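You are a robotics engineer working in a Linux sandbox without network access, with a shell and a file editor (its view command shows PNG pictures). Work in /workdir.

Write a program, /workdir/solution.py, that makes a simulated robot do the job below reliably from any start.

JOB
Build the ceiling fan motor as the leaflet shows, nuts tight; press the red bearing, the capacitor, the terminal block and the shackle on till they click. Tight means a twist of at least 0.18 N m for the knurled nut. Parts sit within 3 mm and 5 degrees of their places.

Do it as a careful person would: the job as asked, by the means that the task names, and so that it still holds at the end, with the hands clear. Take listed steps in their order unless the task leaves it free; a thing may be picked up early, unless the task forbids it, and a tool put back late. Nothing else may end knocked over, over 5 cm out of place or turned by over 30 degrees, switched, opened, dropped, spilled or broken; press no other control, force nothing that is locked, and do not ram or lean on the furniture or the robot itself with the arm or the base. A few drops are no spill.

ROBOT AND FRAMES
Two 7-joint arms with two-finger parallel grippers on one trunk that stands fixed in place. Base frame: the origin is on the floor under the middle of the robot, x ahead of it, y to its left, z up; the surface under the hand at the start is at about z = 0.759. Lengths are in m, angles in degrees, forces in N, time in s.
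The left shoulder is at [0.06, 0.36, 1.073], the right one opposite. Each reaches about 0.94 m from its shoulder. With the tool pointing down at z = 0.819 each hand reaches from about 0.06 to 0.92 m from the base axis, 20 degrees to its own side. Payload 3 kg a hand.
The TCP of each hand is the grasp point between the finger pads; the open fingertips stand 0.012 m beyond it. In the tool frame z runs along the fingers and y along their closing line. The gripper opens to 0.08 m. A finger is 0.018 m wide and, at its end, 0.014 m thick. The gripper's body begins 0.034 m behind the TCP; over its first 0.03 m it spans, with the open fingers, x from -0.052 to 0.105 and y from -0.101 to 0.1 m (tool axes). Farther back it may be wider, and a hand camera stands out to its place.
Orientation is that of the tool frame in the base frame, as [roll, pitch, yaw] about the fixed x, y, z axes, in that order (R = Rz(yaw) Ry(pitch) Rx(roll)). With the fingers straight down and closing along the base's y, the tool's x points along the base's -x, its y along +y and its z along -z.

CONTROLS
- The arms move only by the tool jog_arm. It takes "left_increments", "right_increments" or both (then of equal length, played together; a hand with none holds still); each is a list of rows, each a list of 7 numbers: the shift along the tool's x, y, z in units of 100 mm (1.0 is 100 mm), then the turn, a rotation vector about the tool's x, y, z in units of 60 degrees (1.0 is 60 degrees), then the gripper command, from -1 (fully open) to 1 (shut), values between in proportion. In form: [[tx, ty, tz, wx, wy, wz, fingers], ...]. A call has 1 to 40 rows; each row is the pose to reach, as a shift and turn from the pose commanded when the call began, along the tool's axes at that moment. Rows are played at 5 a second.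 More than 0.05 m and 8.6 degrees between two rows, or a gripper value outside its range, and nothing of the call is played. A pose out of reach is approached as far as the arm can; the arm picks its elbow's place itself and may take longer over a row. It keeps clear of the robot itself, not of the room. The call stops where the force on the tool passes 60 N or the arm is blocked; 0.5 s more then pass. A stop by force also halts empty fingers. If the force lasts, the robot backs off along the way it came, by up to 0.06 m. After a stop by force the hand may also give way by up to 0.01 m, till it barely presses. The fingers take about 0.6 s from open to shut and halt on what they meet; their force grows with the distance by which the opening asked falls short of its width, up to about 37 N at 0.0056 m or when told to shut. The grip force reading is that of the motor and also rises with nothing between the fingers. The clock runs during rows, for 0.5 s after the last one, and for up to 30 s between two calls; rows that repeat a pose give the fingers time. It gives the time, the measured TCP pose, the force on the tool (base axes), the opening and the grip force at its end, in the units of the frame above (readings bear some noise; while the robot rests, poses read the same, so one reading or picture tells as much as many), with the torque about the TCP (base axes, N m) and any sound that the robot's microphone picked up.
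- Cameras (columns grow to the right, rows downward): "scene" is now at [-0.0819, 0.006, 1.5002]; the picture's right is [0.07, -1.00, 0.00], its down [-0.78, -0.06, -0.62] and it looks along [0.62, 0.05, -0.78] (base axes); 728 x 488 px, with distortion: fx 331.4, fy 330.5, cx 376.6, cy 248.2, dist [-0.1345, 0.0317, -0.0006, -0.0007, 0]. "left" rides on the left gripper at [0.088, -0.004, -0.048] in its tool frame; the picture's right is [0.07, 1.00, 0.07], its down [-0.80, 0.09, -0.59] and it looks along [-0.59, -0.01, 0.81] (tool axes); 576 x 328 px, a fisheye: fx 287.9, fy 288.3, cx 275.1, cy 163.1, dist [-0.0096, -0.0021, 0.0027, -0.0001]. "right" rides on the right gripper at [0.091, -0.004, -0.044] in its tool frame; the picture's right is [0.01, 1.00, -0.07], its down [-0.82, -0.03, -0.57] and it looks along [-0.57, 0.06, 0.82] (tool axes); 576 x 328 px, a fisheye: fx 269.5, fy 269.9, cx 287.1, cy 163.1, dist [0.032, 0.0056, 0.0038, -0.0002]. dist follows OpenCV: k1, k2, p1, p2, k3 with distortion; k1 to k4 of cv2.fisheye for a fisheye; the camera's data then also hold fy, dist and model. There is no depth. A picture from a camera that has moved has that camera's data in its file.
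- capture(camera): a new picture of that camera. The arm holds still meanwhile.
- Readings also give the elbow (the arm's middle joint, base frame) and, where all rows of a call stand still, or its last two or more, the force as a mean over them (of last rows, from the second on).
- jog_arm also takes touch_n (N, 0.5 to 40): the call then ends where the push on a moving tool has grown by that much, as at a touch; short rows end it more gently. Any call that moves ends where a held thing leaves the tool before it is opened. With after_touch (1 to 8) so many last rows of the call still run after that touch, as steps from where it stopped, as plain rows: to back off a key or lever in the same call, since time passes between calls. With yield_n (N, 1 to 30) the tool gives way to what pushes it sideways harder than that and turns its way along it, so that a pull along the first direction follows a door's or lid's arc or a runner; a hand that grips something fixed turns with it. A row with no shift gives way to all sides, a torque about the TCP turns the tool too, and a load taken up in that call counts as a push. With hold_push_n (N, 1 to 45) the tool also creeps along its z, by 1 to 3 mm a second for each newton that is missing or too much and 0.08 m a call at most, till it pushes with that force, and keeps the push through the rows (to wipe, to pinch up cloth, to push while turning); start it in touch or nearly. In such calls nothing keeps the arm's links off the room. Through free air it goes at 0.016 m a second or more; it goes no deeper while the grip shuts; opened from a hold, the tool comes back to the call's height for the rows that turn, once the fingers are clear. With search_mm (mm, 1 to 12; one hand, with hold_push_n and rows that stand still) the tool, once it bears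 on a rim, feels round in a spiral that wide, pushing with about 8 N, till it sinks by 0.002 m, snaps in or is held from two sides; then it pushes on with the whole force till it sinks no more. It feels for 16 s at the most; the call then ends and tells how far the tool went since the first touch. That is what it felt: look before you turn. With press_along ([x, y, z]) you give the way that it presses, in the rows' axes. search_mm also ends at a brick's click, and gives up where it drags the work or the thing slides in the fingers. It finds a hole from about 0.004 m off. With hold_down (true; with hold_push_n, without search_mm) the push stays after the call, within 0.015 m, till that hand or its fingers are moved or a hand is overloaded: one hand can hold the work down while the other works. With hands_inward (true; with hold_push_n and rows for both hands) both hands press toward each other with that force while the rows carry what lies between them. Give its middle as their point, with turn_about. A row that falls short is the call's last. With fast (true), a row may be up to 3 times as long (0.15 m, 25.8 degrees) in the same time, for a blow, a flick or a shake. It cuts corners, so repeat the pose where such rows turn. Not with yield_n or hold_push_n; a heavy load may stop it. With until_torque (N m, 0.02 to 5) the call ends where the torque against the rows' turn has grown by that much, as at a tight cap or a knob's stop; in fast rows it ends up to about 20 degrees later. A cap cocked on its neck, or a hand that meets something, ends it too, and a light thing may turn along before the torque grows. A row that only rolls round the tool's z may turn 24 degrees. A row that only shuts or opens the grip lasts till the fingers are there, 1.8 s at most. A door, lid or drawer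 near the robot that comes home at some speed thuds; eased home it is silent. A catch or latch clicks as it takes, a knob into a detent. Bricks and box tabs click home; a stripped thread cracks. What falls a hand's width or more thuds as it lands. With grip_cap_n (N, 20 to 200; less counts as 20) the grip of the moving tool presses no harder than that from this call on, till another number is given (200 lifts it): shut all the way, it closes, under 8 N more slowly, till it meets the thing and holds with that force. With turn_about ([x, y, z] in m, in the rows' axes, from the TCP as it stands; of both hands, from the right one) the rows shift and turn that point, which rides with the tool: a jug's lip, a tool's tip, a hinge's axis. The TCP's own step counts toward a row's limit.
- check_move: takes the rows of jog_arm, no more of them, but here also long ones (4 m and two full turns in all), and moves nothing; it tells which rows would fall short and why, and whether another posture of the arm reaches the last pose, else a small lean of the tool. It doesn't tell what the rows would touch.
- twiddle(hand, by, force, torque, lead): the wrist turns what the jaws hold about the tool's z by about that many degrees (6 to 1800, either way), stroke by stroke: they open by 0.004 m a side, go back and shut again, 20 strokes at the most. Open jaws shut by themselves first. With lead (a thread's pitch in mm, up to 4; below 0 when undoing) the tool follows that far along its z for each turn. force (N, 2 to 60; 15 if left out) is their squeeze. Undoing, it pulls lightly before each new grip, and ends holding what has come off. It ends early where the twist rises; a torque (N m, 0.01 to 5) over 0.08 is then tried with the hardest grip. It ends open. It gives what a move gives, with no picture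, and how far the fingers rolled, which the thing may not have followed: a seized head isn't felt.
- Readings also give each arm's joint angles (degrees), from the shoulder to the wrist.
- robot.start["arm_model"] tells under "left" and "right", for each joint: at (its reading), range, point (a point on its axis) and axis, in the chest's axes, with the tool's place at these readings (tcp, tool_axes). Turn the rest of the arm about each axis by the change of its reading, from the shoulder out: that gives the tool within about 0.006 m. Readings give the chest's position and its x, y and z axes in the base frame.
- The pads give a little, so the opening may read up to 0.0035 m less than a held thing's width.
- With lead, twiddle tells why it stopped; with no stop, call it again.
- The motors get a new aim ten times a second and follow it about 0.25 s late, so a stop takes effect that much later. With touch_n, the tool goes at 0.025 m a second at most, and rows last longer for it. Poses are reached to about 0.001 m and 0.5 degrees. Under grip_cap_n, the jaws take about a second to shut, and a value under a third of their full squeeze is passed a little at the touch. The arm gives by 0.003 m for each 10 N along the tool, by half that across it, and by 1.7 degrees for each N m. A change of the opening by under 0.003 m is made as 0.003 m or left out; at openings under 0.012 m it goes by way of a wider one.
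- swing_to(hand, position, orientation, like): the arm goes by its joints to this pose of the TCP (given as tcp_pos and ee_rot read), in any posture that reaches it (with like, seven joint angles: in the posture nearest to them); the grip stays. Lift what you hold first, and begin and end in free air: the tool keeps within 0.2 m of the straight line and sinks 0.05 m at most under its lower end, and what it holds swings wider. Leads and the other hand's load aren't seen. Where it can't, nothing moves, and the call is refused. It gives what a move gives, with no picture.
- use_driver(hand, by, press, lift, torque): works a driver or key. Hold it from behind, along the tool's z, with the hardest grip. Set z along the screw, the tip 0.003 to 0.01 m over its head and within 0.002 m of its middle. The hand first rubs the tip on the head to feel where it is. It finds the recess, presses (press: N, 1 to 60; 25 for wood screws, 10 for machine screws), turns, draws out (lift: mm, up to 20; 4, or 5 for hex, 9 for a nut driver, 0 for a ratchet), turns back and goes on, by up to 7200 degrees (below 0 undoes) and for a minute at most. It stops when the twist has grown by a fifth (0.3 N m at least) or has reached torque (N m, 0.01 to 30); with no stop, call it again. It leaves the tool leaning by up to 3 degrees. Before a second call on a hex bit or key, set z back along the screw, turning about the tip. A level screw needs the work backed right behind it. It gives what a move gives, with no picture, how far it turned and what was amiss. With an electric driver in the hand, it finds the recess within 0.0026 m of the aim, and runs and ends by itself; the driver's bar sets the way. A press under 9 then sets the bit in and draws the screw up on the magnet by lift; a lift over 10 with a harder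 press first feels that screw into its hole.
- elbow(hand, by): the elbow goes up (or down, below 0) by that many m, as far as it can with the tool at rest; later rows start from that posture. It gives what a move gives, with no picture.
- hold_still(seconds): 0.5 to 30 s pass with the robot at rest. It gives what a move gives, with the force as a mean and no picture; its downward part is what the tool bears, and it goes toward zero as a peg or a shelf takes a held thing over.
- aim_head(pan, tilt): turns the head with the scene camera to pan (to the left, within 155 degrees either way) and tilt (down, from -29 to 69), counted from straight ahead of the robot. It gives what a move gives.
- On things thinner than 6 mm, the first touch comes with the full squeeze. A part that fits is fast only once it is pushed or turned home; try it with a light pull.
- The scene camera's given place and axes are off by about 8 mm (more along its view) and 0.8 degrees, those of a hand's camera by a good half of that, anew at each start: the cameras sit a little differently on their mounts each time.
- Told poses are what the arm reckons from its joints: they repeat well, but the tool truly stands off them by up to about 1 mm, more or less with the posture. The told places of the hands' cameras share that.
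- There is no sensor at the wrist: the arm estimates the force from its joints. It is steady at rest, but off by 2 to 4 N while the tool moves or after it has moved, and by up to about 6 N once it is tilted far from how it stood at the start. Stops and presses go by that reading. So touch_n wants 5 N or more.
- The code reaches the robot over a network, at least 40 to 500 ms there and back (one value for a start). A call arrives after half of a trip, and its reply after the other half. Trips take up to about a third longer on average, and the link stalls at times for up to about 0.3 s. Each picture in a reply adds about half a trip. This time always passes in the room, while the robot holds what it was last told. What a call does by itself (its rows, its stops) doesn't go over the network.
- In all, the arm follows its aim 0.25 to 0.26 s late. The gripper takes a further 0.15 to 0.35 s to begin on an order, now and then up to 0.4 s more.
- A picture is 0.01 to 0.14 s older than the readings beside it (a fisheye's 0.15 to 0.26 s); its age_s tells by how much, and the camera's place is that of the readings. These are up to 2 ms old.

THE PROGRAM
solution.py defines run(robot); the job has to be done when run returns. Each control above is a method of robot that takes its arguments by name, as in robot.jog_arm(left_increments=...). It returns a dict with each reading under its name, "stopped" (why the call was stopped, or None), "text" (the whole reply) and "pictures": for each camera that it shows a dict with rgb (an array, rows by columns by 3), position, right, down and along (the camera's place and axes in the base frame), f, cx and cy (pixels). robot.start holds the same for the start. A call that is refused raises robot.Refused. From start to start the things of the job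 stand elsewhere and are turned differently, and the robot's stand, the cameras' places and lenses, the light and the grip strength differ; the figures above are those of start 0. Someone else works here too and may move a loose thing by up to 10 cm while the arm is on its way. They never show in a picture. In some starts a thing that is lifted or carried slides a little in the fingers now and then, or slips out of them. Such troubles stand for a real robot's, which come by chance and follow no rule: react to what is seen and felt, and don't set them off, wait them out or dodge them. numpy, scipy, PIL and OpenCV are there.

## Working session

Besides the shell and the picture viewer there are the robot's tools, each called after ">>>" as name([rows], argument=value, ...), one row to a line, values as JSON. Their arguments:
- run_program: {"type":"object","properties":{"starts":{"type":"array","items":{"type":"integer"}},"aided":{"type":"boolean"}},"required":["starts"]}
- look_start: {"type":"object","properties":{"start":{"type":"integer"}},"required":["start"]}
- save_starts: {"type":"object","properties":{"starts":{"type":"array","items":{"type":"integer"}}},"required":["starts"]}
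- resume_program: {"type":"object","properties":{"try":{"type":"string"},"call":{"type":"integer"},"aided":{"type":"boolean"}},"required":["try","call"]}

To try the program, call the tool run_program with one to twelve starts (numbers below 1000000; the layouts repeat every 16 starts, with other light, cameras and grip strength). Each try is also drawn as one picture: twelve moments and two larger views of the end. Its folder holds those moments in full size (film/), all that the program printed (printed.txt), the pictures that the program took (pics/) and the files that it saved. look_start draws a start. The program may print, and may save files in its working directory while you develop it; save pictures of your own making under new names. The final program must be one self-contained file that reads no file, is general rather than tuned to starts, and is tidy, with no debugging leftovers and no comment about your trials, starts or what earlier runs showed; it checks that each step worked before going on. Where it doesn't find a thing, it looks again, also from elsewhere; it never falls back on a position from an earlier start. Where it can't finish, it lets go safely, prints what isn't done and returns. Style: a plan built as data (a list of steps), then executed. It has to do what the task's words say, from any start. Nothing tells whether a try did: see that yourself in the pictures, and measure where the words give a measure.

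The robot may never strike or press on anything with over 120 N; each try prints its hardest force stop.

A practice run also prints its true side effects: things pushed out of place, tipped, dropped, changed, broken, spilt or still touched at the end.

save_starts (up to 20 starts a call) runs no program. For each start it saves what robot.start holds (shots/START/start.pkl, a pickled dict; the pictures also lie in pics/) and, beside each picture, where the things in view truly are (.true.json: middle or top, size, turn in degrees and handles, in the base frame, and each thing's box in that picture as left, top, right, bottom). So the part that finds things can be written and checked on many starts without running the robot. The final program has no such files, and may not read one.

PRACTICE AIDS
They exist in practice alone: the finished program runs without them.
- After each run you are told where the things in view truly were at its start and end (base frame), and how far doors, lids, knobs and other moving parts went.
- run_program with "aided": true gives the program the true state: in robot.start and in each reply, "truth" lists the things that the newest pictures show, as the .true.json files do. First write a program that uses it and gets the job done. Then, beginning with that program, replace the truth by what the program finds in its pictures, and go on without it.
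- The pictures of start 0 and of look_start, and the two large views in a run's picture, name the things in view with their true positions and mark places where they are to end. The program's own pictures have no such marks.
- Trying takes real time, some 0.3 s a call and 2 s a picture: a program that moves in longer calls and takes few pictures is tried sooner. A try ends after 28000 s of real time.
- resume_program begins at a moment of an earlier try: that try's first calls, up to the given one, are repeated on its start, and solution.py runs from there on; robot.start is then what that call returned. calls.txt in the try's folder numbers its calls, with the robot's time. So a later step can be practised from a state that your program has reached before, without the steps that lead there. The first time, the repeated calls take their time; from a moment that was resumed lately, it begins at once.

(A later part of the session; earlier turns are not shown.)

```bash
cd /workdir; cat src/a_head.py src/h_shop.py src/i_hold.py
```

```text
"""Builds the ceiling fan motor in the order of its leaflet.

Both hand cameras are calibrated on the spot. Every part is then found by fitting a
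small solid model of it to the pictures, taken with a grasp that clears its neighbours,
stood upright if need be, put in its place by sight and touch, and checked there.

Lengths are in metres and angles in degrees. The bench frame has its origin in the
middle of the lower housing's flange, x pointing away from the robot and z up.
"""
import copy
import itertools
from dataclasses import dataclass, field, replace
from functools import cached_property, lru_cache

import cv2
import numpy as np
from scipy.ndimage import grey_dilation, maximum_filter
from scipy.optimize import least_squares
from scipy.spatial import KDTree
from scipy.spatial.transform import Rotation

MM = 1e-3
X, Y, Z = np.eye(3)


class Trouble(Exception):
    """An action did not work; its step may be tried again."""


# ------------------------------------------------------------------------- geometry

def unit(v):
    return v / (np.linalg.norm(v, axis=-1, keepdims=True) + 1e-15)


def turn(axis, degrees):
    """Matrix of a turn about a unit axis."""
    return cv2.Rodrigues(np.asarray(axis, float) * np.radians(degrees))[0]


def turn_vector(rot):
    """Axis times angle of a rotation matrix."""
    return Rotation.from_matrix(rot).as_rotvec(degrees=True)


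def angle_between(a, b):
    return np.degrees(np.arctan2(np.linalg.norm(np.cross(a, b)), np.dot(a, b)))


def turn_onto(a, b):
    """The shortest turn that takes direction a to direction b."""
    return turn(unit(np.cross(a, b + 1e-6 * np.array([1, 2, 3]))), angle_between(a, b))


def wrap(angle, period=360.0):
    return (angle + period / 2) % period - period / 2


def heading(v):
    return np.degrees(np.arctan2(v[1], v[0]))


def spokes(count):
    """Unit vectors spread evenly round the z axis."""
    angles = 2 * np.pi * np.arange(count) / count
    return np.c_[np.cos(angles), np.sin(angles), np.zeros(count)]


class Pose:
    """A rigid transform."""

    def __init__(self, pos=(0, 0, 0), rot=None):
        self.pos = np.array(pos, float)
        self.rot = np.eye(3) if rot is None else np.array(rot, float)

    def __matmul__(self, other):
        return Pose(self.apply(other.pos), self.rot @ other.rot)

    def inverse(self):
        return Pose(-self.pos @ self.rot, np.linalg.inv(self.rot))

    def apply(self, points):
        return np.asarray(points) @ self.rot.T + self.pos

    def local(self, points):
        return (np.asarray(points) - self.pos) @ self.rot

    def shifted(self, by):
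        return Pose(self.pos + by, self.rot)

    def turned(self, rot, about=(0, 0, 0)):
        """Turned in the outer frame's axes, about a point given in its own."""
        return Pose(self.apply(about) - rot @ self.rot @ about, rot @ self.rot)

    def at_height(self, z):
        return self.shifted((z - self.pos[2]) * Z)

    def offset(self, other):
        """The distance and the angle to another pose."""
        cosine = ((self.rot * other.rot).sum() - 1) / 2
        return np.linalg.norm(self.pos - other.pos), np.degrees(np.arccos(min(1.0, max(-1.0, cosine))))

    def near(self, other, distance, angle):
        return bool(np.all(np.less_equal(self.offset(other), (distance, angle))))

    @property
    def axis(self):
        return self.rot[:, 2]

    @property
    def tilt(self):
        return angle_between(self.axis, Z)

    @property
    def yaw(self):
        return heading(self.rot[:, 0])


# ------------------------------------------------------------------------- moving and looking

# Views of the housing for calibrating a camera: yaw toward the other arm, tilt and distance.
CALIBRATION_VIEWS = ((0, 0, 0.30), (0, 30, 0.22), (-55, 0, 0.19), (0, 0, 0.17),
                     (60, 25, 0.21), (110, 0, 0.18), (170, 0, 0.20), (120, 25, 0.26))
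# Points of the bench frame to look at for a view of the whole bench, and to wait at.
SURVEY_POINTS = ((-0.09, -0.03), (-0.07, -0.18), (0.1, -0.2), (0.1, -0.35), (-0.07, -0.33), (-0.07, -0.48), (0.1, -0.5),
                 (-0.07, 0.5), (0.04, 0.43), (-0.08, 0.36), (-0.09, 0.22), (0.04, 0.22), (0.04, 0.1), (-0.09, 0.08))
PARKING = {"right": (0.1, -0.38, 0.2), "left": (0.06, 0.46, 0.2)}


class Workshop:
    """The two arms at the bench. One arm works at a time while the other waits aside."""

    def __init__(self, robot):
        self.robot = robot
        self.arms = [Arm(robot, "right"), Arm(robot, "left")]
        self.bench = Bench(Pose((0.5, 0.0, 0.81)))  # straight ahead, until the housing has been seen
        self.working = None
        self.motor_seen_by = None

    def arm_for(self, point):
        return self.arms[int(self.bench.frame.local(point)[1] > 0.02)]

    def engage(self, arm):
        """Makes an arm the working one, and parks the other."""
        if self.working not in (None, arm):
            self.park(self.working)
        self.working = arm

    def park(self, arm):
        self.travel(arm, Pose(self.bench.frame.apply(PARKING[arm.side]), DOWN))

    def travel(self, arm, goal, opening=WIDEST, hold=None):
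        """Moves a hand to a pose anywhere over the bench: briskly if it is empty, else low and gently."""
        self.engage(arm)
        airspace = self.bench.airspace(without=hold and hold.part)
        if hold:
            arm.aim = arm.pose
            points = np.vstack([arm.outline(hold.grasp.width), hold.pose.apply(hold.part.shape.skin)])
        else:
            points = np.vstack([arm.body, *map(finger_points, np.linspace(arm.gap, opening, 3).round(3))])
            lack = airspace.depth(arm.pose.apply(points), 4).max() + 4 * MM
            if lack > 0:
                arm.move(arm.aim.shifted(lack * Z), 15 * MM)
            arm.opening = opening
        for way in (self.glide, self.swing) if hold else (self.swing, self.glide):
            path = way(arm, goal, points, airspace)
            if path:
                if not arm.follow(paced(path, 22 * MM if hold else 45 * MM)):
                    raise Trouble(f"the {arm.side} arm did not get through ({arm.stopped})")
                return
        raise Trouble(f"there is no way for the {arm.side} arm")

    def glide(self, arm, goal, points, airspace):
        """A path to goal that carries the points just over everything in the way, or None."""
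        first, last = (arm.kinematics.solve(pose, margin=-10) for pose in (arm.aim, goal))
        if last is None:
            return None
        path = [arm.aim, *arm.kinematics.sweep(arm.angles if first is None else first, last)[1:-1], goal]
        for k, pose in enumerate(path):
            wanted = min(4 * k, 4 * (len(path) - 1 - k), 20) * MM
            path[k] = pose.shifted(max(0.0, wanted - self.bench.wall_gap(pose.apply(points))) * self.bench.frame.rot[:, 1])
        heights = np.array([pose.pos[2] + airspace.depth(pose.apply(points), 12).max() + 12 * MM for pose in path])
        heights = np.maximum(heights, min(arm.aim.pos[2], goal.pos[2]))
        heights[[0, -1]] = np.maximum(heights[[0, -1]], (arm.aim.pos[2], goal.pos[2]))
        heights = grey_dilation(heights, structure=-10 * MM * np.maximum(np.abs(np.arange(-25, 26)) - 1, 0), mode="nearest")
        heights = np.minimum(np.maximum.accumulate(heights), np.maximum.accumulate(heights[::-1])[::-1])
        path = [arm.aim, *(pose.at_height(z) for pose, z in zip(path, heights)), goal]
        return path if arm.can_follow(path[1:]) else None

    def swing(self, arm, goal, points, airspace):
        """Rises as far as needed and swings over goal by the joints; gives the path from there, or None."""
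        over = goal
        for _ in range(4):
            angles = arm.kinematics.solve(over, margin=0)
            if angles is None:
                break
            sweep = arm.kinematics.sweep(arm.angles, angles)
            swept = np.array([pose.apply(points) for pose in sweep])
            if self.bench.wall_gap(swept).min() < 15 * MM:
                break
            lacks = airspace.depth(swept, 12).max(1) + 14 * MM
            if lacks.max() < 0:
                return arm.swing(over, angles) and [arm.aim, goal]
            lower_end = min(arm.aim.pos[2], over.pos[2])
            height = max(max(pose.pos[2], lower_end) + lack for pose, lack in zip(sweep, lacks) if lack >= 0) + 8 * MM
            over = goal.at_height(max(over.pos[2], height))
            if arm.aim.pos[2] < height and not arm.follow(paced([arm.aim, arm.aim.at_height(height)], 35 * MM)):
                break
        return None

    def view_pose(self, arm, point, yaw, tilt, distance):
        """The tool's pose at which its camera looks straight at a point."""
        rot = self.bench.frame.rot @ turn(Z, yaw) @ turn(Y, tilt) @ DOWN
        return Pose(point - rot @ arm.mount.apply(distance * Z), rot)

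    def views(self, arm, point, distance, count=2, subject=None):
        """Pictures of a point from different sides, from which nothing stands before it."""
        bench, pictures, choices = self.bench, [], []
        airspace, others = bench.airspace(), bench.relief(without=subject)
        for yaw, tilt, extra in itertools.product(range(-180, 180, 20), (-15, 0, 15, 30), (0, 0.03, 0.07, 0.12)):
            tool = self.view_pose(arm, point, yaw, tilt, distance + extra)
            hand, sight = tool.apply(arm.outline(WIDEST)), np.linspace(point, (tool @ arm.mount).pos, 60)[6:]
            if airspace.depth(hand, 12).max() < -15 * MM and bench.wall_gap(hand) > 25 * MM:
                hidden = others.depth(sight, 6).max() > 0
                choices.append((arm.strain(tool) + 150 * extra + 8 * hidden + 0.03 * abs(tilt - 15 * (count == 1))
                                + 3 * (tilt < 0), tool))

        def sameness(tool):
            return sum(max(0.0, 38 - angle_between((tool @ arm.mount).axis, p.pose.axis)) for p in pictures)

        while len(pictures) < count:
            choices.sort(key=lambda choice: choice[0] + 0.01 * choice[1].offset(arm.aim)[1] + sameness(choice[1]))
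            tool = next((tool for _, tool in choices if within_reach(bench, arm, tool)), None)
            if tool is None:
                raise Trouble("there is no free view")
            self.travel(arm, tool)
            pictures.append(arm.look())
        return pictures

    def find_housing(self, pictures, floors):
        """The housing's pose in some pictures, or None."""
        cells = grid(np.arange(0.25, 0.8, 3 * MM), np.arange(-0.3, 0.3, 3 * MM), [np.mean(floors)])[:, :, 0]
        finds = [recognise(HOUSING, spot, pictures, floors) for spot in likely_spots(HOUSING, pictures, [cells], 2)]
        score, pose = max(finds, key=lambda find: find[0], default=(0, None))
        log("housing", score)  # DEV
        if score < HOUSING.least:
            return None
        pose = steady(HOUSING, pose, pictures)
        return Pose(pose.pos, turn(Z, wrap(pose.yaw, 90)))

    def get_bearings(self):
        """Finds the housing, which sets the bench frame, and calibrates both cameras over it."""
        right, left = self.arms
        self.park(right)
        for aside in (0.0, 0.12, -0.12):
            self.travel(left, self.view_pose(left, self.bench.frame.pos + aside * Y, 0, 10, 0.3))
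            frame = self.find_housing([left.look()], self.bench.frame.pos[2] + np.array([-40, -30, -20]) * MM)
            if frame:
                frame = Pose(frame.pos)
                break
        for arm in (left, right):
            if not frame:
                raise Trouble("the lower housing is not to be seen")
            self.bench, pictures = Bench(frame), []
            for yaw, tilt, distance in CALIBRATION_VIEWS:
                tool = self.view_pose(arm, frame.pos, yaw * arm.inward, tilt, distance)
                if within_reach(self.bench, arm, tool):
                    self.travel(arm, tool)
                    pictures.append(arm.look())
            arm.mount_error = find_mount_error(pictures)
            for picture in pictures:
                picture.pose = picture.told @ arm.mount_error
            frame = self.find_housing(pictures, frame.pos[2] + np.arange(-46, -13, 4) * MM)
            frame = frame and self.feel_height(arm, frame)
        if not frame:
            raise Trouble("the lower housing is not to be seen")
        self.bench = Bench(frame)

    def feel_height(self, arm, frame):
        """Touches the rim of the housing's hub, and corrects the heights of the camera and of the frame by that."""
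        self.bench, tool = Bench(frame), frame @ Pose((HUB_RIM * MM + FINGERTIP) * Z, DOWN)
        self.travel(arm, tool.shifted(12 * MM * Z), 32 * MM)
        arm.settle(tool.shifted(8 * MM * Z), within=1 * MM)
        arm.move(tool.shifted(-10 * MM * Z), 1.5 * MM, touch_n=10)
        log("touched", (arm.pose.pos - tool.pos), arm.force * MM)  # DEV
        arm.move(tool.at_height(arm.pose.pos[2] - 3 * MM), 1.5 * MM)
        rise = arm.pose.pos[2] - tool.pos[2]
        log("NOTE", "height", rise / MM, arm.force * MM, truth(HOUSING, frame))  # DEV
        arm.move(tool.shifted(12 * MM * Z), 6 * MM)
        if abs(rise) > 6 * MM:
            raise Trouble("the lower housing is not where it seemed to be")
        arm.mount_error = arm.told_mount.inverse() @ arm.mount.shifted(-rise * Z)
        return frame.shifted(rise * Z)

    def survey(self):
        """Pictures of the whole bench."""
        points = self.bench.frame.apply([(*point, BOARD * MM) for point in SURVEY_POINTS])
        return [self.views(self.arm_for(point), point, 0.26, count=1)[0] for point in points]

    def seek(self, part):
        """Looks for a lost part where it was last, and then all over the bench."""
        pictures = []
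        if part.last_seen is not None:
            below = np.array([*part.last_seen[:2], self.bench.floors[2]])
            pictures = self.views(self.arm_for(below), below, 0.24, count=3)
            self.bench.take_stock(pictures)
            self.bench.search(pictures)
        if pictures and not part.pose:
            self.bench.rummage(part, pictures)
        if not part.pose:
            pictures += self.survey()
            self.bench.take_stock(pictures)
            self.bench.search(pictures)
        if not part.pose:
            raise Trouble(f"the {part.shape.name} is not to be seen")

    def examine(self, part):
        """Gets the exact pose of a loose part from close pictures, and gives these."""
        for _ in range(3):
            was_at = part.middle if part.pose else part.last_seen
            if not part.pose:
                self.seek(part)
            shape, blockers = part.shape, self.bench.blockers(part.middle, part)
            pictures = self.views(self.arm_for(part.middle), part.middle, 0.12 + 0.8 * shape.radius, subject=part)
            score, pose = reconsider(shape, part.pose, pictures, self.bench.floors, blockers)
            log("examine", shape.name, score, pose.apply(shape.middle), "tilt", pose.tilt, "yaw", pose.yaw, "change", pose.apply(shape.middle) - part.middle)  # DEV
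            if not shape.period:
                pose = pose @ Pose(rot=turn(Z, heading(self.bench.frame.rot[:, 0] @ pose.rot)))
            if score > shape.least:
                self.bench.note(part, pose)
                self.bench.take_stock(pictures)
            else:
                self.bench.mirages.append(part.middle)
                part.lose(was_at)
            self.bench.search(pictures)
            if part.pose is pose:
                return pictures
        raise Trouble(f"the {part.shape.name} is not where it seemed to be")

    def watch_motor(self, arm, point, guide=HOUSING):
        """Follows the motor in close pictures of a point of its frame; steps back to find it if it has been moved."""
        bench = self.bench
        if not bench.track_motor(self.views(arm, bench.housing.pose.apply(point), 0.16), guide):
            bench.track_motor(self.views(arm, bench.housing.pose.pos, 0.28), reach=120)
            if not bench.track_motor(self.views(arm, bench.housing.pose.apply(point), 0.2), guide):
                raise Trouble("the motor is not to be seen")
        self.motor_seen_by = arm


# ------------------------------------------------------------------------- taking and carrying

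LIGHT_TOUCH, FIRM_TOUCH = 7, 20  # newtons
CATCH = 0.5 * MM  # a hole finds its pin from this far off


class Hold:
    """A part in the fingers. pose is the part's pose in the tool frame."""

    def __init__(self, shop, part, transfer):
        self.shop, self.part, self.arm, self.grasp = shop, part, transfer.arm, transfer.grasp
        self.opening = transfer.opening
        self.pose = self.grasp.tool.inverse().shifted(self.grasp.sweep * Y)
        self.looks = self.origin = None

    def take(self, pictures):
        """Goes over the part, makes sure that it is still there, and grips it."""
        shop, arm, part, grasp = self.shop, self.arm, self.part, self.grasp
        tool = part.pose @ grasp.tool
        above = (shop.bench.relief().depth(tool.apply(finger_points(0)), 6).max() + 8 * MM) * Z
        shop.travel(arm, tool.shifted(above), self.opening)
        picture, blockers = arm.look(), shop.bench.blockers(part.middle, part)
        own = [p for p in (*pictures, picture) if np.array_equal(p.focal, picture.focal)]
        pose = fit(part.shape, part.pose, own, SLIDE, COARSE[2:], blockers)
        score = match(part.shape, fit(part.shape, pose, [picture], SLIDE, FINE, blockers), [picture], blockers=blockers)[0]
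        log("hover", score, pose.pos - part.pose.pos, pose.yaw - part.pose.yaw, fit(part.shape, pose, [picture], SLIDE, FINE, blockers).pos - pose.pos)  # DEV
        if score < 0.4 * part.shape.least:
            raise Trouble(f"the {part.shape.name} has moved")
        part.pose, tool = pose, pose @ grasp.tool
        arm.settle(tool.shifted(above), within=0.7 * MM)
        arm.move(tool.shifted(-3 * MM * Z * grasp.grounded), (1 if grasp.grounded else 3) * MM, touch_n=LIGHT_TOUCH)
        arrived = arm.pose.near(tool, 2.5 * MM, 2)
        log("  down", arm.pose.pos - tool.pos, arm.force * MM, arm.stopped and "touch")  # DEV
        if arrived and grasp.grounded:
            openings = list(np.arange(grasp.width - 2 * MM, self.opening, 3.5 * MM)[::-1]) + [grasp.width - 2 * MM] * 3
            arm.follow([arm.pose.shifted(0.2 * MM * Z)] * len(openings), openings)
            log("  shut", arm.pose.pos - tool.pos, arm.force * MM, arm.gap / MM, arm.squeeze)  # DEV
        if arrived and not (grasp.grounded and part.shape is WASHER):  # a hard grip would ride up over its thin edge
            arm.grip(0)
        log("gripped", arrived, arm.gap / MM, grasp.width / MM, arm.pose.pos - tool.pos, arm.squeeze)  # DEV
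        if not (arrived and self.firm):
            arm.grip(self.opening)
            arm.move(tool.shifted(above), 10 * MM)
            raise Trouble(f"the fingers missed the {part.shape.name}")
        self.pose = self.pose.shifted(arm.pose.local(tool.pos) * (1, 0, 1))
        self.origin, self.looks = part.pose, arm.look().in_frame(arm.pose)
        part.lose(part.middle)

    @property
    def firm(self):
        return -4 * MM < self.arm.gap - self.grasp.width < 2.5 * MM and self.arm.squeeze > 4

    @property
    def where(self):
        """The part's pose in the base frame."""
        return self.arm.pose @ self.pose

    def tool_for(self, pose):
        return pose @ self.pose.inverse()

    def check(self, picture):
        """Takes note if a picture shows that the part has slid down or turned in the fingers."""
        slip = find_slip(self.part.shape, self.pose, self.looks, picture.in_frame(picture.tool))
        if not slip:
            raise Trouble(f"the {self.part.shape.name} has shifted in the fingers")
        self.pose = slip @ self.pose

    def carry(self, pose):
        """Lifts the part gently and brings it to a pose."""
        if self.arm.move(self.arm.aim.shifted(8 * MM * Z), 3 * MM) and self.firm:
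            self.shop.travel(self.arm, self.tool_for(pose), hold=self)
        if not self.firm:
            raise Trouble(f"the {self.part.shape.name} slipped out")

    def lower(self, pose, touch=LIGHT_TOUCH):
        """Moves the part to a pose until it meets something; gives how far above the pose it then is."""
        self.arm.move(self.tool_for(pose), 1.5 * MM, touch_n=touch)
        log("lower", touch, self.where.pos - pose.pos, "F", self.arm.force * MM, self.arm.heard)  # DEV
        return (self.where.pos - pose.pos)[2]

    def feel_in(self, seat, touch, enough):
        """Lowers the part; where it meets a rim, tries the likeliest places nearby. Tells whether it got that low."""
        lever = self.part.shape.radius * np.radians(1)
        spread = (0.7 * MM, 0.7 * MM, max(0.4 * MM, 0.4 * lever) * bool(self.part.shape.period))
        doubt = np.random.default_rng(0).standard_t(4, (3000, 3)) * spread
        guesses, level = doubt, np.inf
        aim = seat
        for _ in range(20):
            short = self.lower(aim, touch)
            log("  at", self.where.pos - seat.pos)  # DEV
            if short < enough or not self.firm:
                return short < enough
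            tried = np.array([*((self.where.pos + aim.pos) / 2 - seat.pos)[:2], wrap(aim.yaw - seat.yaw) * lever])
            if short < level - 4 * MM:
                guesses, level = doubt + tried / 2, short
            guesses = guesses[np.linalg.norm(guesses - tried, axis=1) > CATCH]
            x, y, arc = guesses[KDTree(guesses).query_ball_point(guesses[:300], CATCH, return_length=True).argmax()]
            aim = seat.shifted(np.array([x, y, 0])).turned(turn(Z, arc / lever))
            clear = self.tool_for(aim.shifted((short + 2.5 * MM) * Z))
            self.arm.follow([self.arm.aim.at_height(clear.pos[2])] * 2 + [clear] * 2)
        return False

    def let_go(self):
        """Takes the push off, opens, and draws the fingers up clear of the part."""
        arm = self.arm
        for _ in range(5):
            arm.move(arm.pose.shifted(0.3 * MM * Z), 2 * MM)
            log("  unload", arm.force * MM, self.where.pos)  # DEV
            if arm.force[2] < 3:
                break
        self.part.pose, self.part.last_seen = self.where, self.where.pos
        arm.grip(self.grasp.width + 7 * MM)
        arm.move(arm.aim.shifted(20 * MM * Z), 7 * MM)

    def put_down(self, pose):
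        self.carry(pose.shifted(12 * MM * Z))
        self.lower(pose.shifted(-2 * MM * Z))
        self.let_go()

    def give_back(self):
        """After a failure, puts the part back where it lay, or notes where it fell."""
        try:
            if self.origin and not self.part.pose and self.firm:
                self.put_down(self.origin)
        finally:
            if not self.part.pose:
                self.part.lose(self.where.pos)
```

```bash
cd /workdir; cat src/j_steps.py src/m_plan.py; cat exp/droptest.py
```

```text
# ------------------------------------------------------------------------- the kinds of step

HARDEST_PRESS = 55  # newtons
CARRIER_GIVE = 4  # the carrier tips this far when one of its ends is pressed


@dataclass
class Survey:
    """Finds the bench and the parts on it."""
    name: str

    def do(self, shop):
        shop.get_bearings()
        shop.bench.search(shop.survey())


@dataclass
class Fit:
    """Puts one part in its place.

    seat: its place in the housing's frame.
    guide: the fitted part that it goes into or onto.
    lead: how far above its seat it first meets the guide, in millimetres.
    drop: from how far above its seat it may be let go, in millimetres.
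    press_gap: the opening with which the fingertips can press on it, in millimetres.
    clicks: whether it has to be pressed until it clicks.
    touch: the push with which it is felt in, in newtons.
    """
    name: str
    shape: Shape
    seat: Pose
    guide: Shape
    lead: float
    drop: float
    press_gap: float = None
    clicks: bool = False
    touch: float = LIGHT_TOUCH
    part: Part = None
    clicked: bool = False
    shunned: list = field(default_factory=list)

    def do(self, shop):
        bench = shop.bench
        self.part = self.part or self.choose_part(bench)
        if not self.part.pose and self.shunned:
            self.inspect(shop)
        if not (self.on_guide(bench) or self.is_home(bench)):
            self.fetch(shop)
            self.inspect(shop)
        for _ in range(2):
            if self.on_guide(bench) and not self.is_home(bench):
                self.press(shop)
                self.inspect(shop)
        if not self.is_home(bench):
            raise Trouble(f"the {self.shape.name} is not home")
        self.part.seat = self.seat

    def choose_part(self, bench):
        """Of like parts, the one with the most room round it."""
        def room(part):
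            others = [p for p in bench.known(without=part) if p.shape in (HOUSING, *KIT)]
            return min(np.linalg.norm(p.middle - part.middle) - p.shape.radius for p in others) if part.pose else -1

        return max((part for part in bench.parts if part.shape is self.shape and not part.seat), key=room)

    def place(self, bench):
        """The seat in the base frame, going by where the guide was last seen."""
        guide = bench.fitted(self.guide)[0]
        pose = guide.pose @ guide.seat.inverse() @ self.seat
        yaw = (pose if self.guide.period else bench.housing.pose @ self.seat).yaw
        return Pose(pose.apply(self.lead * MM * Z), turn(Z, yaw)).at_height(bench.frame.pos[2] + self.seat.pos[2])

    def loaded_place(self, bench):
        """The seat as it stands under a push. A part that clicks keeps the slant that it then has to its guide."""
        place = self.place(bench)
        if self.guide is not CARRIER:
            return place
        outward = unit((place.pos - bench.housing.pose.pos) * (1, 1, 0))
        return place.turned(turn(np.cross(Z, outward), CARRIER_GIVE))

    def error(self, bench):
        """The part's pose in its seat's frame."""
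        guide = bench.fitted(self.guide)[0]
        seat = guide.pose @ guide.seat.inverse() @ self.seat if self.guide is CARRIER else self.place(bench)
        return seat.inverse() @ self.part.pose

    def on_guide(self, bench):
        """Whether the part is so placed that a press may bring it home."""
        if not self.part.pose or self.press_gap is None:
            return False
        error = self.error(bench)
        aside, tilt = (4 * MM, 20) if self.lead > 10 else (2.5 * MM, 8)
        return np.linalg.norm(error.pos[:2]) < aside and error.tilt < tilt and error.pos[2] < (self.lead + 0.5) * MM

    def is_home(self, bench):
        leeway = (4.5 * MM, 8) if self.guide is CARRIER else (2.5 * MM, 3.5)
        return bool(self.part.pose) and self.clicked >= self.clicks and self.error(bench).near(Pose(), *leeway)

    def fetch(self, shop):
        """Takes the part and puts it onto its guide, by way of the board if it has to be turned over."""
        bench, part = shop.bench, self.part
        for _ in range(4):
            pictures = shop.examine(part)
            hides_motor = self.shape is COVER and np.linalg.norm(self.error(bench).pos) < COVER.radius
            direct = (part.pose.tilt < 20 and not hides_motor
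                      and plan_transfer(bench, shop.arms, part, [self.place(bench)], self.drop * MM, self.shunned))
            transfer = direct or plan_detour(bench, shop.arms, part, self.shunned)
            if direct and shop.motor_seen_by is not transfer.arm:
                shop.watch_motor(transfer.arm, self.seat.apply(self.lead / 2 * MM * Z), self.guide)
            self.shunned.append(part.pose @ transfer.grasp.tool)
            hold = Hold(shop, part, transfer)
            try:
                hold.take(pictures)
                if direct:
                    return self.insert(shop.bench, hold, transfer)
                hold.put_down(transfer.goal.shifted(transfer.rise * Z) @ transfer.spin)
            finally:
                hold.give_back()
        raise Trouble(f"the {self.shape.name} would not come to lie right")

    def insert(self, bench, hold, transfer):
        """Brings the held part over its guide, looks once more, feels it in and lets it go."""
        arm, lead, seat = hold.arm, self.lead * MM, self.loaded_place(bench) @ transfer.spin
        hold.carry(seat.shifted((lead + 12 * MM) * Z))
        hold.check(arm.look())
        arm.heard, hold.shop.motor_seen_by = "", None
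        arm.settle(hold.tool_for(seat.shifted((lead + 3 * MM) * Z)))
        lowest, unloaded = transfer.rise - 1 * MM, arm.force
        threaded = (self.drop if self.press_gap is None else max(self.drop, self.lead - 4)) * MM
        if not hold.feel_in(seat.shifted(lowest * Z), self.touch, threaded - lowest):
            raise Trouble(f"the {self.shape.name} did not go in")
        if self.guide is CARRIER and "snap" not in arm.heard:
            hold.lower(seat.shifted(-7 * MM * Z), FIRM_TOUCH)
        self.clicked = "snap" in arm.heard
        if self.shape is CAPACITOR:  # it stands too loosely to be let go before it clicks
            self.bear_down(arm, hold.tool_for(seat), unloaded)
        hold.let_go()

    def inspect(self, shop):
        """Sees how far along its guide the part has got; counts it as lost if it is not there."""
        bench, shape, part, seat = shop.bench, self.shape, self.part, self.place(shop.bench)
        midway = seat.apply(shape.middle + 0.4 * self.lead * MM * Z * (self.press_gap is not None))
        pictures = shop.views(shop.working, midway, 0.13 + 0.6 * shape.radius + 0.2 * self.lead * MM, subject=part)
        bench.track_carrier(pictures)
        blockers, ticks = bench.blockers(seat.pos, part), np.arange(-3, 4) * MM
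        heights = [self.place(bench).shifted(rise * Z) for rise in np.arange(0, self.lead + 5, 5) * MM]
        level = best_match(shape, heights, pictures, lattice(ticks, ticks, ticks[1:-1]), blockers)[1]
        level = fit(shape, level, pictures, LEVEL, COARSE if shape.period else FINE, blockers)
        slants = [level.turned(turn(axis, min(11, np.degrees(4 * MM / shape.radius))), shape.middle) for axis in spokes(8)]
        leaning = best_match(shape, [level, *slants], pictures, 1.5 * lattice(ticks, ticks, ticks), blockers)[1]
        leaning = fit(shape, leaning, pictures, FREE, COARSE, blockers)
        score, other = (match(shape, pose, pictures, blockers=blockers)[0] for pose in (level, leaning))
        part.pose = leaning if other > 1.15 * score else level
        log("inspect", score, other, self.error(bench).pos, "tilt", leaning.tilt, "yaw", self.error(bench).yaw, truth(shape, part.pose))  # DEV
        if max(score, other) < 0.7 * shape.least:
            part.lose(part.last_seen)
        seen, part.seat = part.pose, self.seat if part.pose and self.error(bench).near(Pose(), 3 * MM, 3) else None
        shop.motor_seen_by = shop.working if bench.track_motor(pictures, self.guide) else None
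        part.pose, part.seat = seen, None

    def pressing_pose(self, shop, to_go):
        """An arm, its pose with the fingertips on top of the seated part, and how far above that it has to stop.

        A part that is far up the shaft is first pressed with flat fingertips, which keep it from jamming.
        """
        bench, seat, choices = shop.bench, self.loaded_place(shop.bench), []
        relief, top = bench.relief(without=self.part), seat.apply(self.shape.height * Z)
        for arm, yaw, tilt in itertools.product(shop.arms, range(90, 450, 180 if self.shape is SHACKLE else 15), (0, 50)):
            rot = seat.rot @ turn(Z, yaw) @ turn(Y, tilt) @ DOWN
            tool = Pose(top - rot @ (-HALF_PAD * np.sign(tilt), 0, FINGERTIP), rot)
            rise = max(0.0, relief.depth(tool.apply(arm.outline(self.press_gap * MM + 6 * MM)), 3).max())
            if rise == 0 or rise < to_go - 15 * MM:
                choices.append((arm.strain(tool) + tilt + 10 * (arm is not shop.working), arm, tool, rise))
        for _, arm, tool, rise in sorted(choices, key=lambda choice: choice[0]):
            if within_reach(bench, arm, tool):
                return arm, tool, rise and rise + 6 * MM
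        raise Trouble(f"there is no room to press the {self.shape.name}")

    def press(self, shop):
        """Presses the part down with the fingertips, harder and harder until it has got there."""
        bench, top, to_go = shop.bench, self.shape.height * Z, self.error(shop.bench).pos[2]
        arm, tool, rise = self.pressing_pose(shop, to_go)
        give = self.loaded_place(bench).apply(top) - self.place(bench).apply(top)
        start = tool.shifted((to_go + 12 * MM) * Z - give)
        clear = max(0.0, bench.relief().depth(start.apply(finger_points(0)), 3).max() + 5 * MM)
        shop.travel(arm, start.shifted(clear * Z), self.press_gap * MM)
        arm.settle(start.shifted(clear * Z), within=0.7 * MM)
        unloaded, arm.heard = arm.force, ""
        arm.move(start.at_height(tool.pos[2] + rise - 3 * MM), 2 * MM, touch_n=15)
        self.bear_down(arm, tool.shifted(rise * Z), unloaded, give, firmly=not rise)
        arm.move(start, 5 * MM)

    def bear_down(self, arm, tool, unloaded, give=0, firmly=True):
        """Pushes on, yielding sideways, until the part clicks or the tool is down at a pose."""
        for _ in range(80):
            load, short = arm.force - unloaded, arm.pose.pos[2] - tool.pos[2]
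            self.clicked |= "snap" in arm.heard
            there = self.clicked if self.clicks else short < 1 * MM and (load[2] > 15 or not firmly)
            log("  press", load[2], short / MM, load[:2] * MM, (arm.pose.pos - tool.pos)[:2], arm.pose.axis * 10 * MM, arm.heard)  # DEV
            if there or short < -6 * MM or load[2] > HARDEST_PRESS or "limit" in str(arm.stopped):
                return
            sideways = (load - np.clip(load, -4, 4)) * (0.15 * MM, 0.15 * MM, 0)
            arm.move(arm.aim.shifted(give + sideways - np.clip(short / 3, 2 * MM, 4 * MM) * Z), 1.5 * MM)
            give = 0


@dataclass
class Tighten:
    """Runs the nuts down crosswise, so that the cover stays level, and then turns each one tight.

    run: how far the nuts have to go down, in millimetres, at one turn for each.
    twist: the torque at which a nut counts as tight, in newton metres.
    """
    name: str
    run: float
    twist: float
    turned: dict = field(default_factory=dict)
    tightened: int = 0

    STROKE, OPEN = 118, 34 * MM

    def do(self, shop):
        nuts = shop.bench.fitted(NUT)
        for nut in nuts:
            if self.turned.setdefault(nut, 0) < 360 * self.run - 240:
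                self.run_down(shop, self.reach_round(shop, nut), nut, 360 * self.run - 240)
        for nut in (2 * nuts)[self.tightened:]:
            arm = self.reach_round(shop, nut)
            self.run_down(shop, arm, nut, 360 * self.run + 150)
            self.turn_tight(shop, arm, nut)
            self.tightened += 1

    def tool_on(self, shop, nut, angle):
        """The tool's pose on a nut, that many degrees into a stroke, with the camera facing the shaft."""
        housing = shop.bench.housing.pose
        top = housing.apply(self.seat_after(nut, angle).apply((NUT.height + 2 * MM) * Z))
        return Pose(top, turn(Z, heading(housing.pos - top) + self.STROKE / 2 - angle) @ DOWN)

    def seat_after(self, nut, angle):
        """A nut's place in the housing's frame once it is turned that much farther."""
        before, after = np.minimum((self.turned[nut] + np.array([0, angle])) / 360, self.run)
        return nut.seat.shifted((before - after) * MM * Z)

    def reach_round(self, shop, nut):
        """Brings open fingers round a nut; gives the arm."""
        arm = shop.arm_for(nut.middle)
        shop.watch_motor(arm, nut.seat.pos)
        tool = self.tool_on(shop, nut, 0)
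        shop.travel(arm, tool.shifted(22 * MM * Z), self.OPEN)
        if not arm.move(tool, 3 * MM, touch_n=LIGHT_TOUCH):
            raise Trouble("the fingers do not get round a nut")
        arm.settle(tool)
        return arm

    def count_turn(self, shop, nut, angle):
        nut.seat = self.seat_after(nut, angle)
        nut.pose = shop.bench.housing.pose @ nut.seat
        self.turned[nut] += angle
        shop.motor_seen_by = None

    def way_back(self, shop, nut, start):
        return [start, *line(start, self.tool_on(shop, nut, 0), 10 * MM, swing=23.8)]

    def run_down(self, shop, arm, nut, goal):
        """Makes quick strokes, a few in each call, until a nut has been turned that far."""
        while self.turned[nut] < goal:
            poses, openings = [], []
            while self.turned[nut] < goal and len(poses) < 28:
                back = self.way_back(shop, nut, poses[-1] if poses else arm.aim)
                forth = [self.tool_on(shop, nut, angle) for angle in np.linspace(0, self.STROKE, 6)]
                poses += back + forth
                openings += [self.OPEN] * len(back) + [0] * len(forth)
                self.count_turn(shop, nut, self.STROKE)
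            if not arm.follow(poses, openings) or abs(arm.gap - 2 * NUT.radius) > 3.5 * MM:
                log("NOTE", "stroke", arm.stopped, arm.gap / MM)  # DEV
                arm.grip(self.OPEN)
                raise Trouble("the fingers lost a nut")
        log("run down", self.turned[nut], arm.torque[2], arm.force * MM, truth(NUT, nut.pose))  # DEV
        arm.grip(self.OPEN)

    def turn_tight(self, shop, arm, nut):
        """Makes slow strokes until a nut resists with the twist asked."""
        for _ in range(12):
            arm.follow(self.way_back(shop, nut, arm.aim) + [self.tool_on(shop, nut, angle) for angle in (0, 5, 10)])
            arm.grip(0)
            start, holds = arm.pose, abs(arm.gap - 2 * NUT.radius) < 3.5 * MM
            stroke = [self.tool_on(shop, nut, angle) for angle in range(13, self.STROKE + 1, 3)]
            resists = not arm.follow(stroke, until_torque=self.twist)
            log("tight" if resists else "  loose", resists, self.turned[nut], start.offset(arm.pose)[1], arm.torque[2], arm.gap / MM, truth(NUT, nut.pose))  # DEV
            self.count_turn(shop, nut, start.offset(arm.pose)[1])
            arm.grip(self.OPEN)
            if holds and resists:
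                return
        raise Trouble("a nut does not get tight")


@dataclass
class Straighten:
    """Swings the loaded carrier, which turns freely on the shaft, back to its place by the capacitor's top."""
    name: str

    def do(self, shop):
        capacitor = shop.bench.fitted(CAPACITOR)[0]
        arm = shop.arm_for(shop.bench.housing.pose.apply(capacitor.seat.pos))
        for allowed in (1.8, 1.8, 2.2, 3):
            shop.watch_motor(arm, capacitor.seat.pos * Z)
            swing = (shop.bench.housing.pose.inverse() @ capacitor.pose @ capacitor.seat.inverse()).yaw
            if abs(swing) < allowed:
                return
            self.swing_back(shop, arm, capacitor, swing)
        raise Trouble("the carrier does not stay straight")

    def swing_back(self, shop, arm, capacitor, swing):
        width, yaws = 2 * CAPACITOR.radius, np.linspace(swing, 0, 3 + int(abs(swing) / 3))
        grips = [capacitor.seat @ Pose(CAPACITOR.height * Z, turn(Z, yaw) @ DOWN) for yaw in (90, -90)]
        arcs = [[shop.bench.housing.pose @ Pose(rot=turn(Z, yaw)) @ grip for yaw in yaws] for grip in grips]
        arc = min(arcs, key=lambda arc: arm.strain(arc[0]) + arm.strain(arc[-1]))
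        shop.travel(arm, arc[0].shifted(25 * MM * Z), width + 20 * MM)
        if not arm.move(arc[0], 3 * MM, touch_n=LIGHT_TOUCH):
            raise Trouble("the fingers do not get round the capacitor")
        arm.grip(width)
        arm.follow(arc)
        arm.settle(arc[-1], within=0.5 * MM)
        arm.grip(width + 20 * MM)


# ------------------------------------------------------------------------- the plan

def seat_at(z, xy=(0, 0), yaw=0):
    """A place in the housing's frame, given in millimetres."""
    return Pose(np.array([*xy, z]) * MM, turn(Z, yaw))


def make_plan():
    """The leaflet's steps, in its order."""
    return [
        Survey("find the parts"),
        Fit("press in the red bearing", RED_BEARING, seat_at(-23.7), HOUSING, 4.5, 3, press_gap=0, clicks=True),
        Fit("lay in the rotor ring", ROTOR, seat_at(-7), HOUSING, 7, 9),
        Fit("stand the stator in the bearing", STATOR, seat_at(-23.4), RED_BEARING, 15.4, 6),
        Fit("slide on the brass spacer", SPACER, seat_at(7), STATOR, 89, 60, press_gap=18),
        Fit("slide on the blue bearing", BLUE_BEARING, seat_at(18), STATOR, 78, 60, press_gap=18, touch=FIRM_TOUCH),
        Fit("put on the upper cover", COVER, seat_at(2), STATOR, 94, 20),
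        *(Fit(f"put on washer {k + 1}", WASHER, seat_at(8, stud), HOUSING, 17, 12, press_gap=10)
          for k, stud in enumerate(STUDS)),
        *(Fit(f"put on nut {k + 1}", NUT, seat_at(15.8, stud), HOUSING, 9.2, 4) for k, stud in enumerate(STUDS)),
        Tighten("tighten the nuts", run=5.8, twist=0.3),
        Fit("slide on the collar", COLLAR, seat_at(40), STATOR, 56, 35, press_gap=18, touch=FIRM_TOUCH),
        Fit("slide on the carrier", CARRIER, seat_at(54, yaw=-90), STATOR, 42, 20, press_gap=18, touch=FIRM_TOUCH),
        Fit("press on the terminal block", BLOCK, seat_at(58, (0, 37.4), -90), CARRIER, 6, 4, press_gap=0, clicks=True),
        Fit("press on the capacitor", CAPACITOR, seat_at(58, (0, -35.5)), CARRIER, 6.2, 4, press_gap=0, clicks=True,
            touch=FIRM_TOUCH),
        Straighten("set the carrier straight"),
        Fit("press on the shackle", SHACKLE, seat_at(78, yaw=-90), STATOR, 18, 12, press_gap=12, clicks=True),
        Straighten("see that the carrier is still straight"),
    ]


def attempt(step, shop, tries=6):
    """Does a step, trying again after a failure; tells whether it is done."""
    tries = CONF.get("tries", tries)  # DEV
    for _ in range(tries):
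        try:
            step.do(shop)
            return True
        except (Trouble, shop.robot.Refused, ValueError) as trouble:
            print(f"{step.name}: {trouble}")
            log_trouble(step, trouble)  # DEV
    return False


def clear_hands(shop):
    """Opens both hands and moves them aside."""
    for arm in sorted(shop.arms, key=lambda arm: arm is not shop.working):
        try:
            arm.grip(max(arm.opening, arm.gap + 7 * MM))
            shop.park(arm)
        except (Trouble, shop.robot.Refused) as trouble:
            print(f"The {arm.side} hand could not be parked: {trouble}")


def run(robot):
    shop, plan = Workshop(robot), make_plan()
    shop, plan = restore(shop, plan)  # DEV
    while plan and attempt(plan[0], shop):
        plan.pop(0)
        checkpoint(shop, plan)  # DEV
    clear_hands(shop)
    print("Not done: " + "; ".join(step.name for step in plan) if plan else "The motor is built.")
    summary(shop)  # DEV

import copy
_follow, _carry, _attempt = Arm.follow, Hold.carry, attempt
DROP = dict(armed=False, want=False, rng=None)
def follow(self, poses, openings=None, **o):
    if DROP["armed"] and len(poses) > 9:
        DROP["armed"] = DROP["want"] = False
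        k = int(DROP["rng"].integers(3, len(poses) - 4))
        _follow(self, poses[:k + 3], [self.opening] * k + [self.gap + 9 * MM] * 3)
        log("NOTE", "TESTDROP", k, len(poses), self.pose.pos)
        self.stopped = "test drop"
        return False
    return _follow(self, poses, openings, **o)
def carry(self, pose):
    DROP["armed"] = DROP["want"]
    try: _carry(self, pose)
    finally: DROP["armed"] = False
Arm.follow, Hold.carry = follow, carry
CHANCE = {NUT: .4, WASHER: .25, RED_BEARING: .25, SPACER: .3, BLUE_BEARING: .25, COLLAR: .3, CARRIER: .2, BLOCK: .35, CAPACITOR: .2, SHACKLE: .4, ROTOR: .08, STATOR: .08, COVER: .08}
def attempt(step, shop):
    DROP["rng"] = DROP["rng"] or np.random.default_rng(int(abs(shop.arms[0].told_mount.pos @ (1e5, 1e6, 1e7))))
    DROP["want"] = isinstance(step, Fit) and DROP["rng"].random() < CHANCE[step.shape]
    if _attempt(step, shop, 4): return True
    log("NOTE", "GAVE UP", step.name)
    if isinstance(step, Fit) and step.shape in (NUT, WASHER, SPACER, BLUE_BEARING, BLOCK):
        if step.part.pose: step.part.shape = copy.copy(step.shape)
        else: shop.bench.parts.remove(step.part)
        return True
    return False
def print(*a, _p=print):
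    if a[0] == "sounds": _p(a[-1], [n[5:30] for n in STATE["notes"] if "GAVE" in n])
    elif a[0].startswith(("Not done", "The motor")): _p(a[0][:50])
CONF['skip'] = [16]
```

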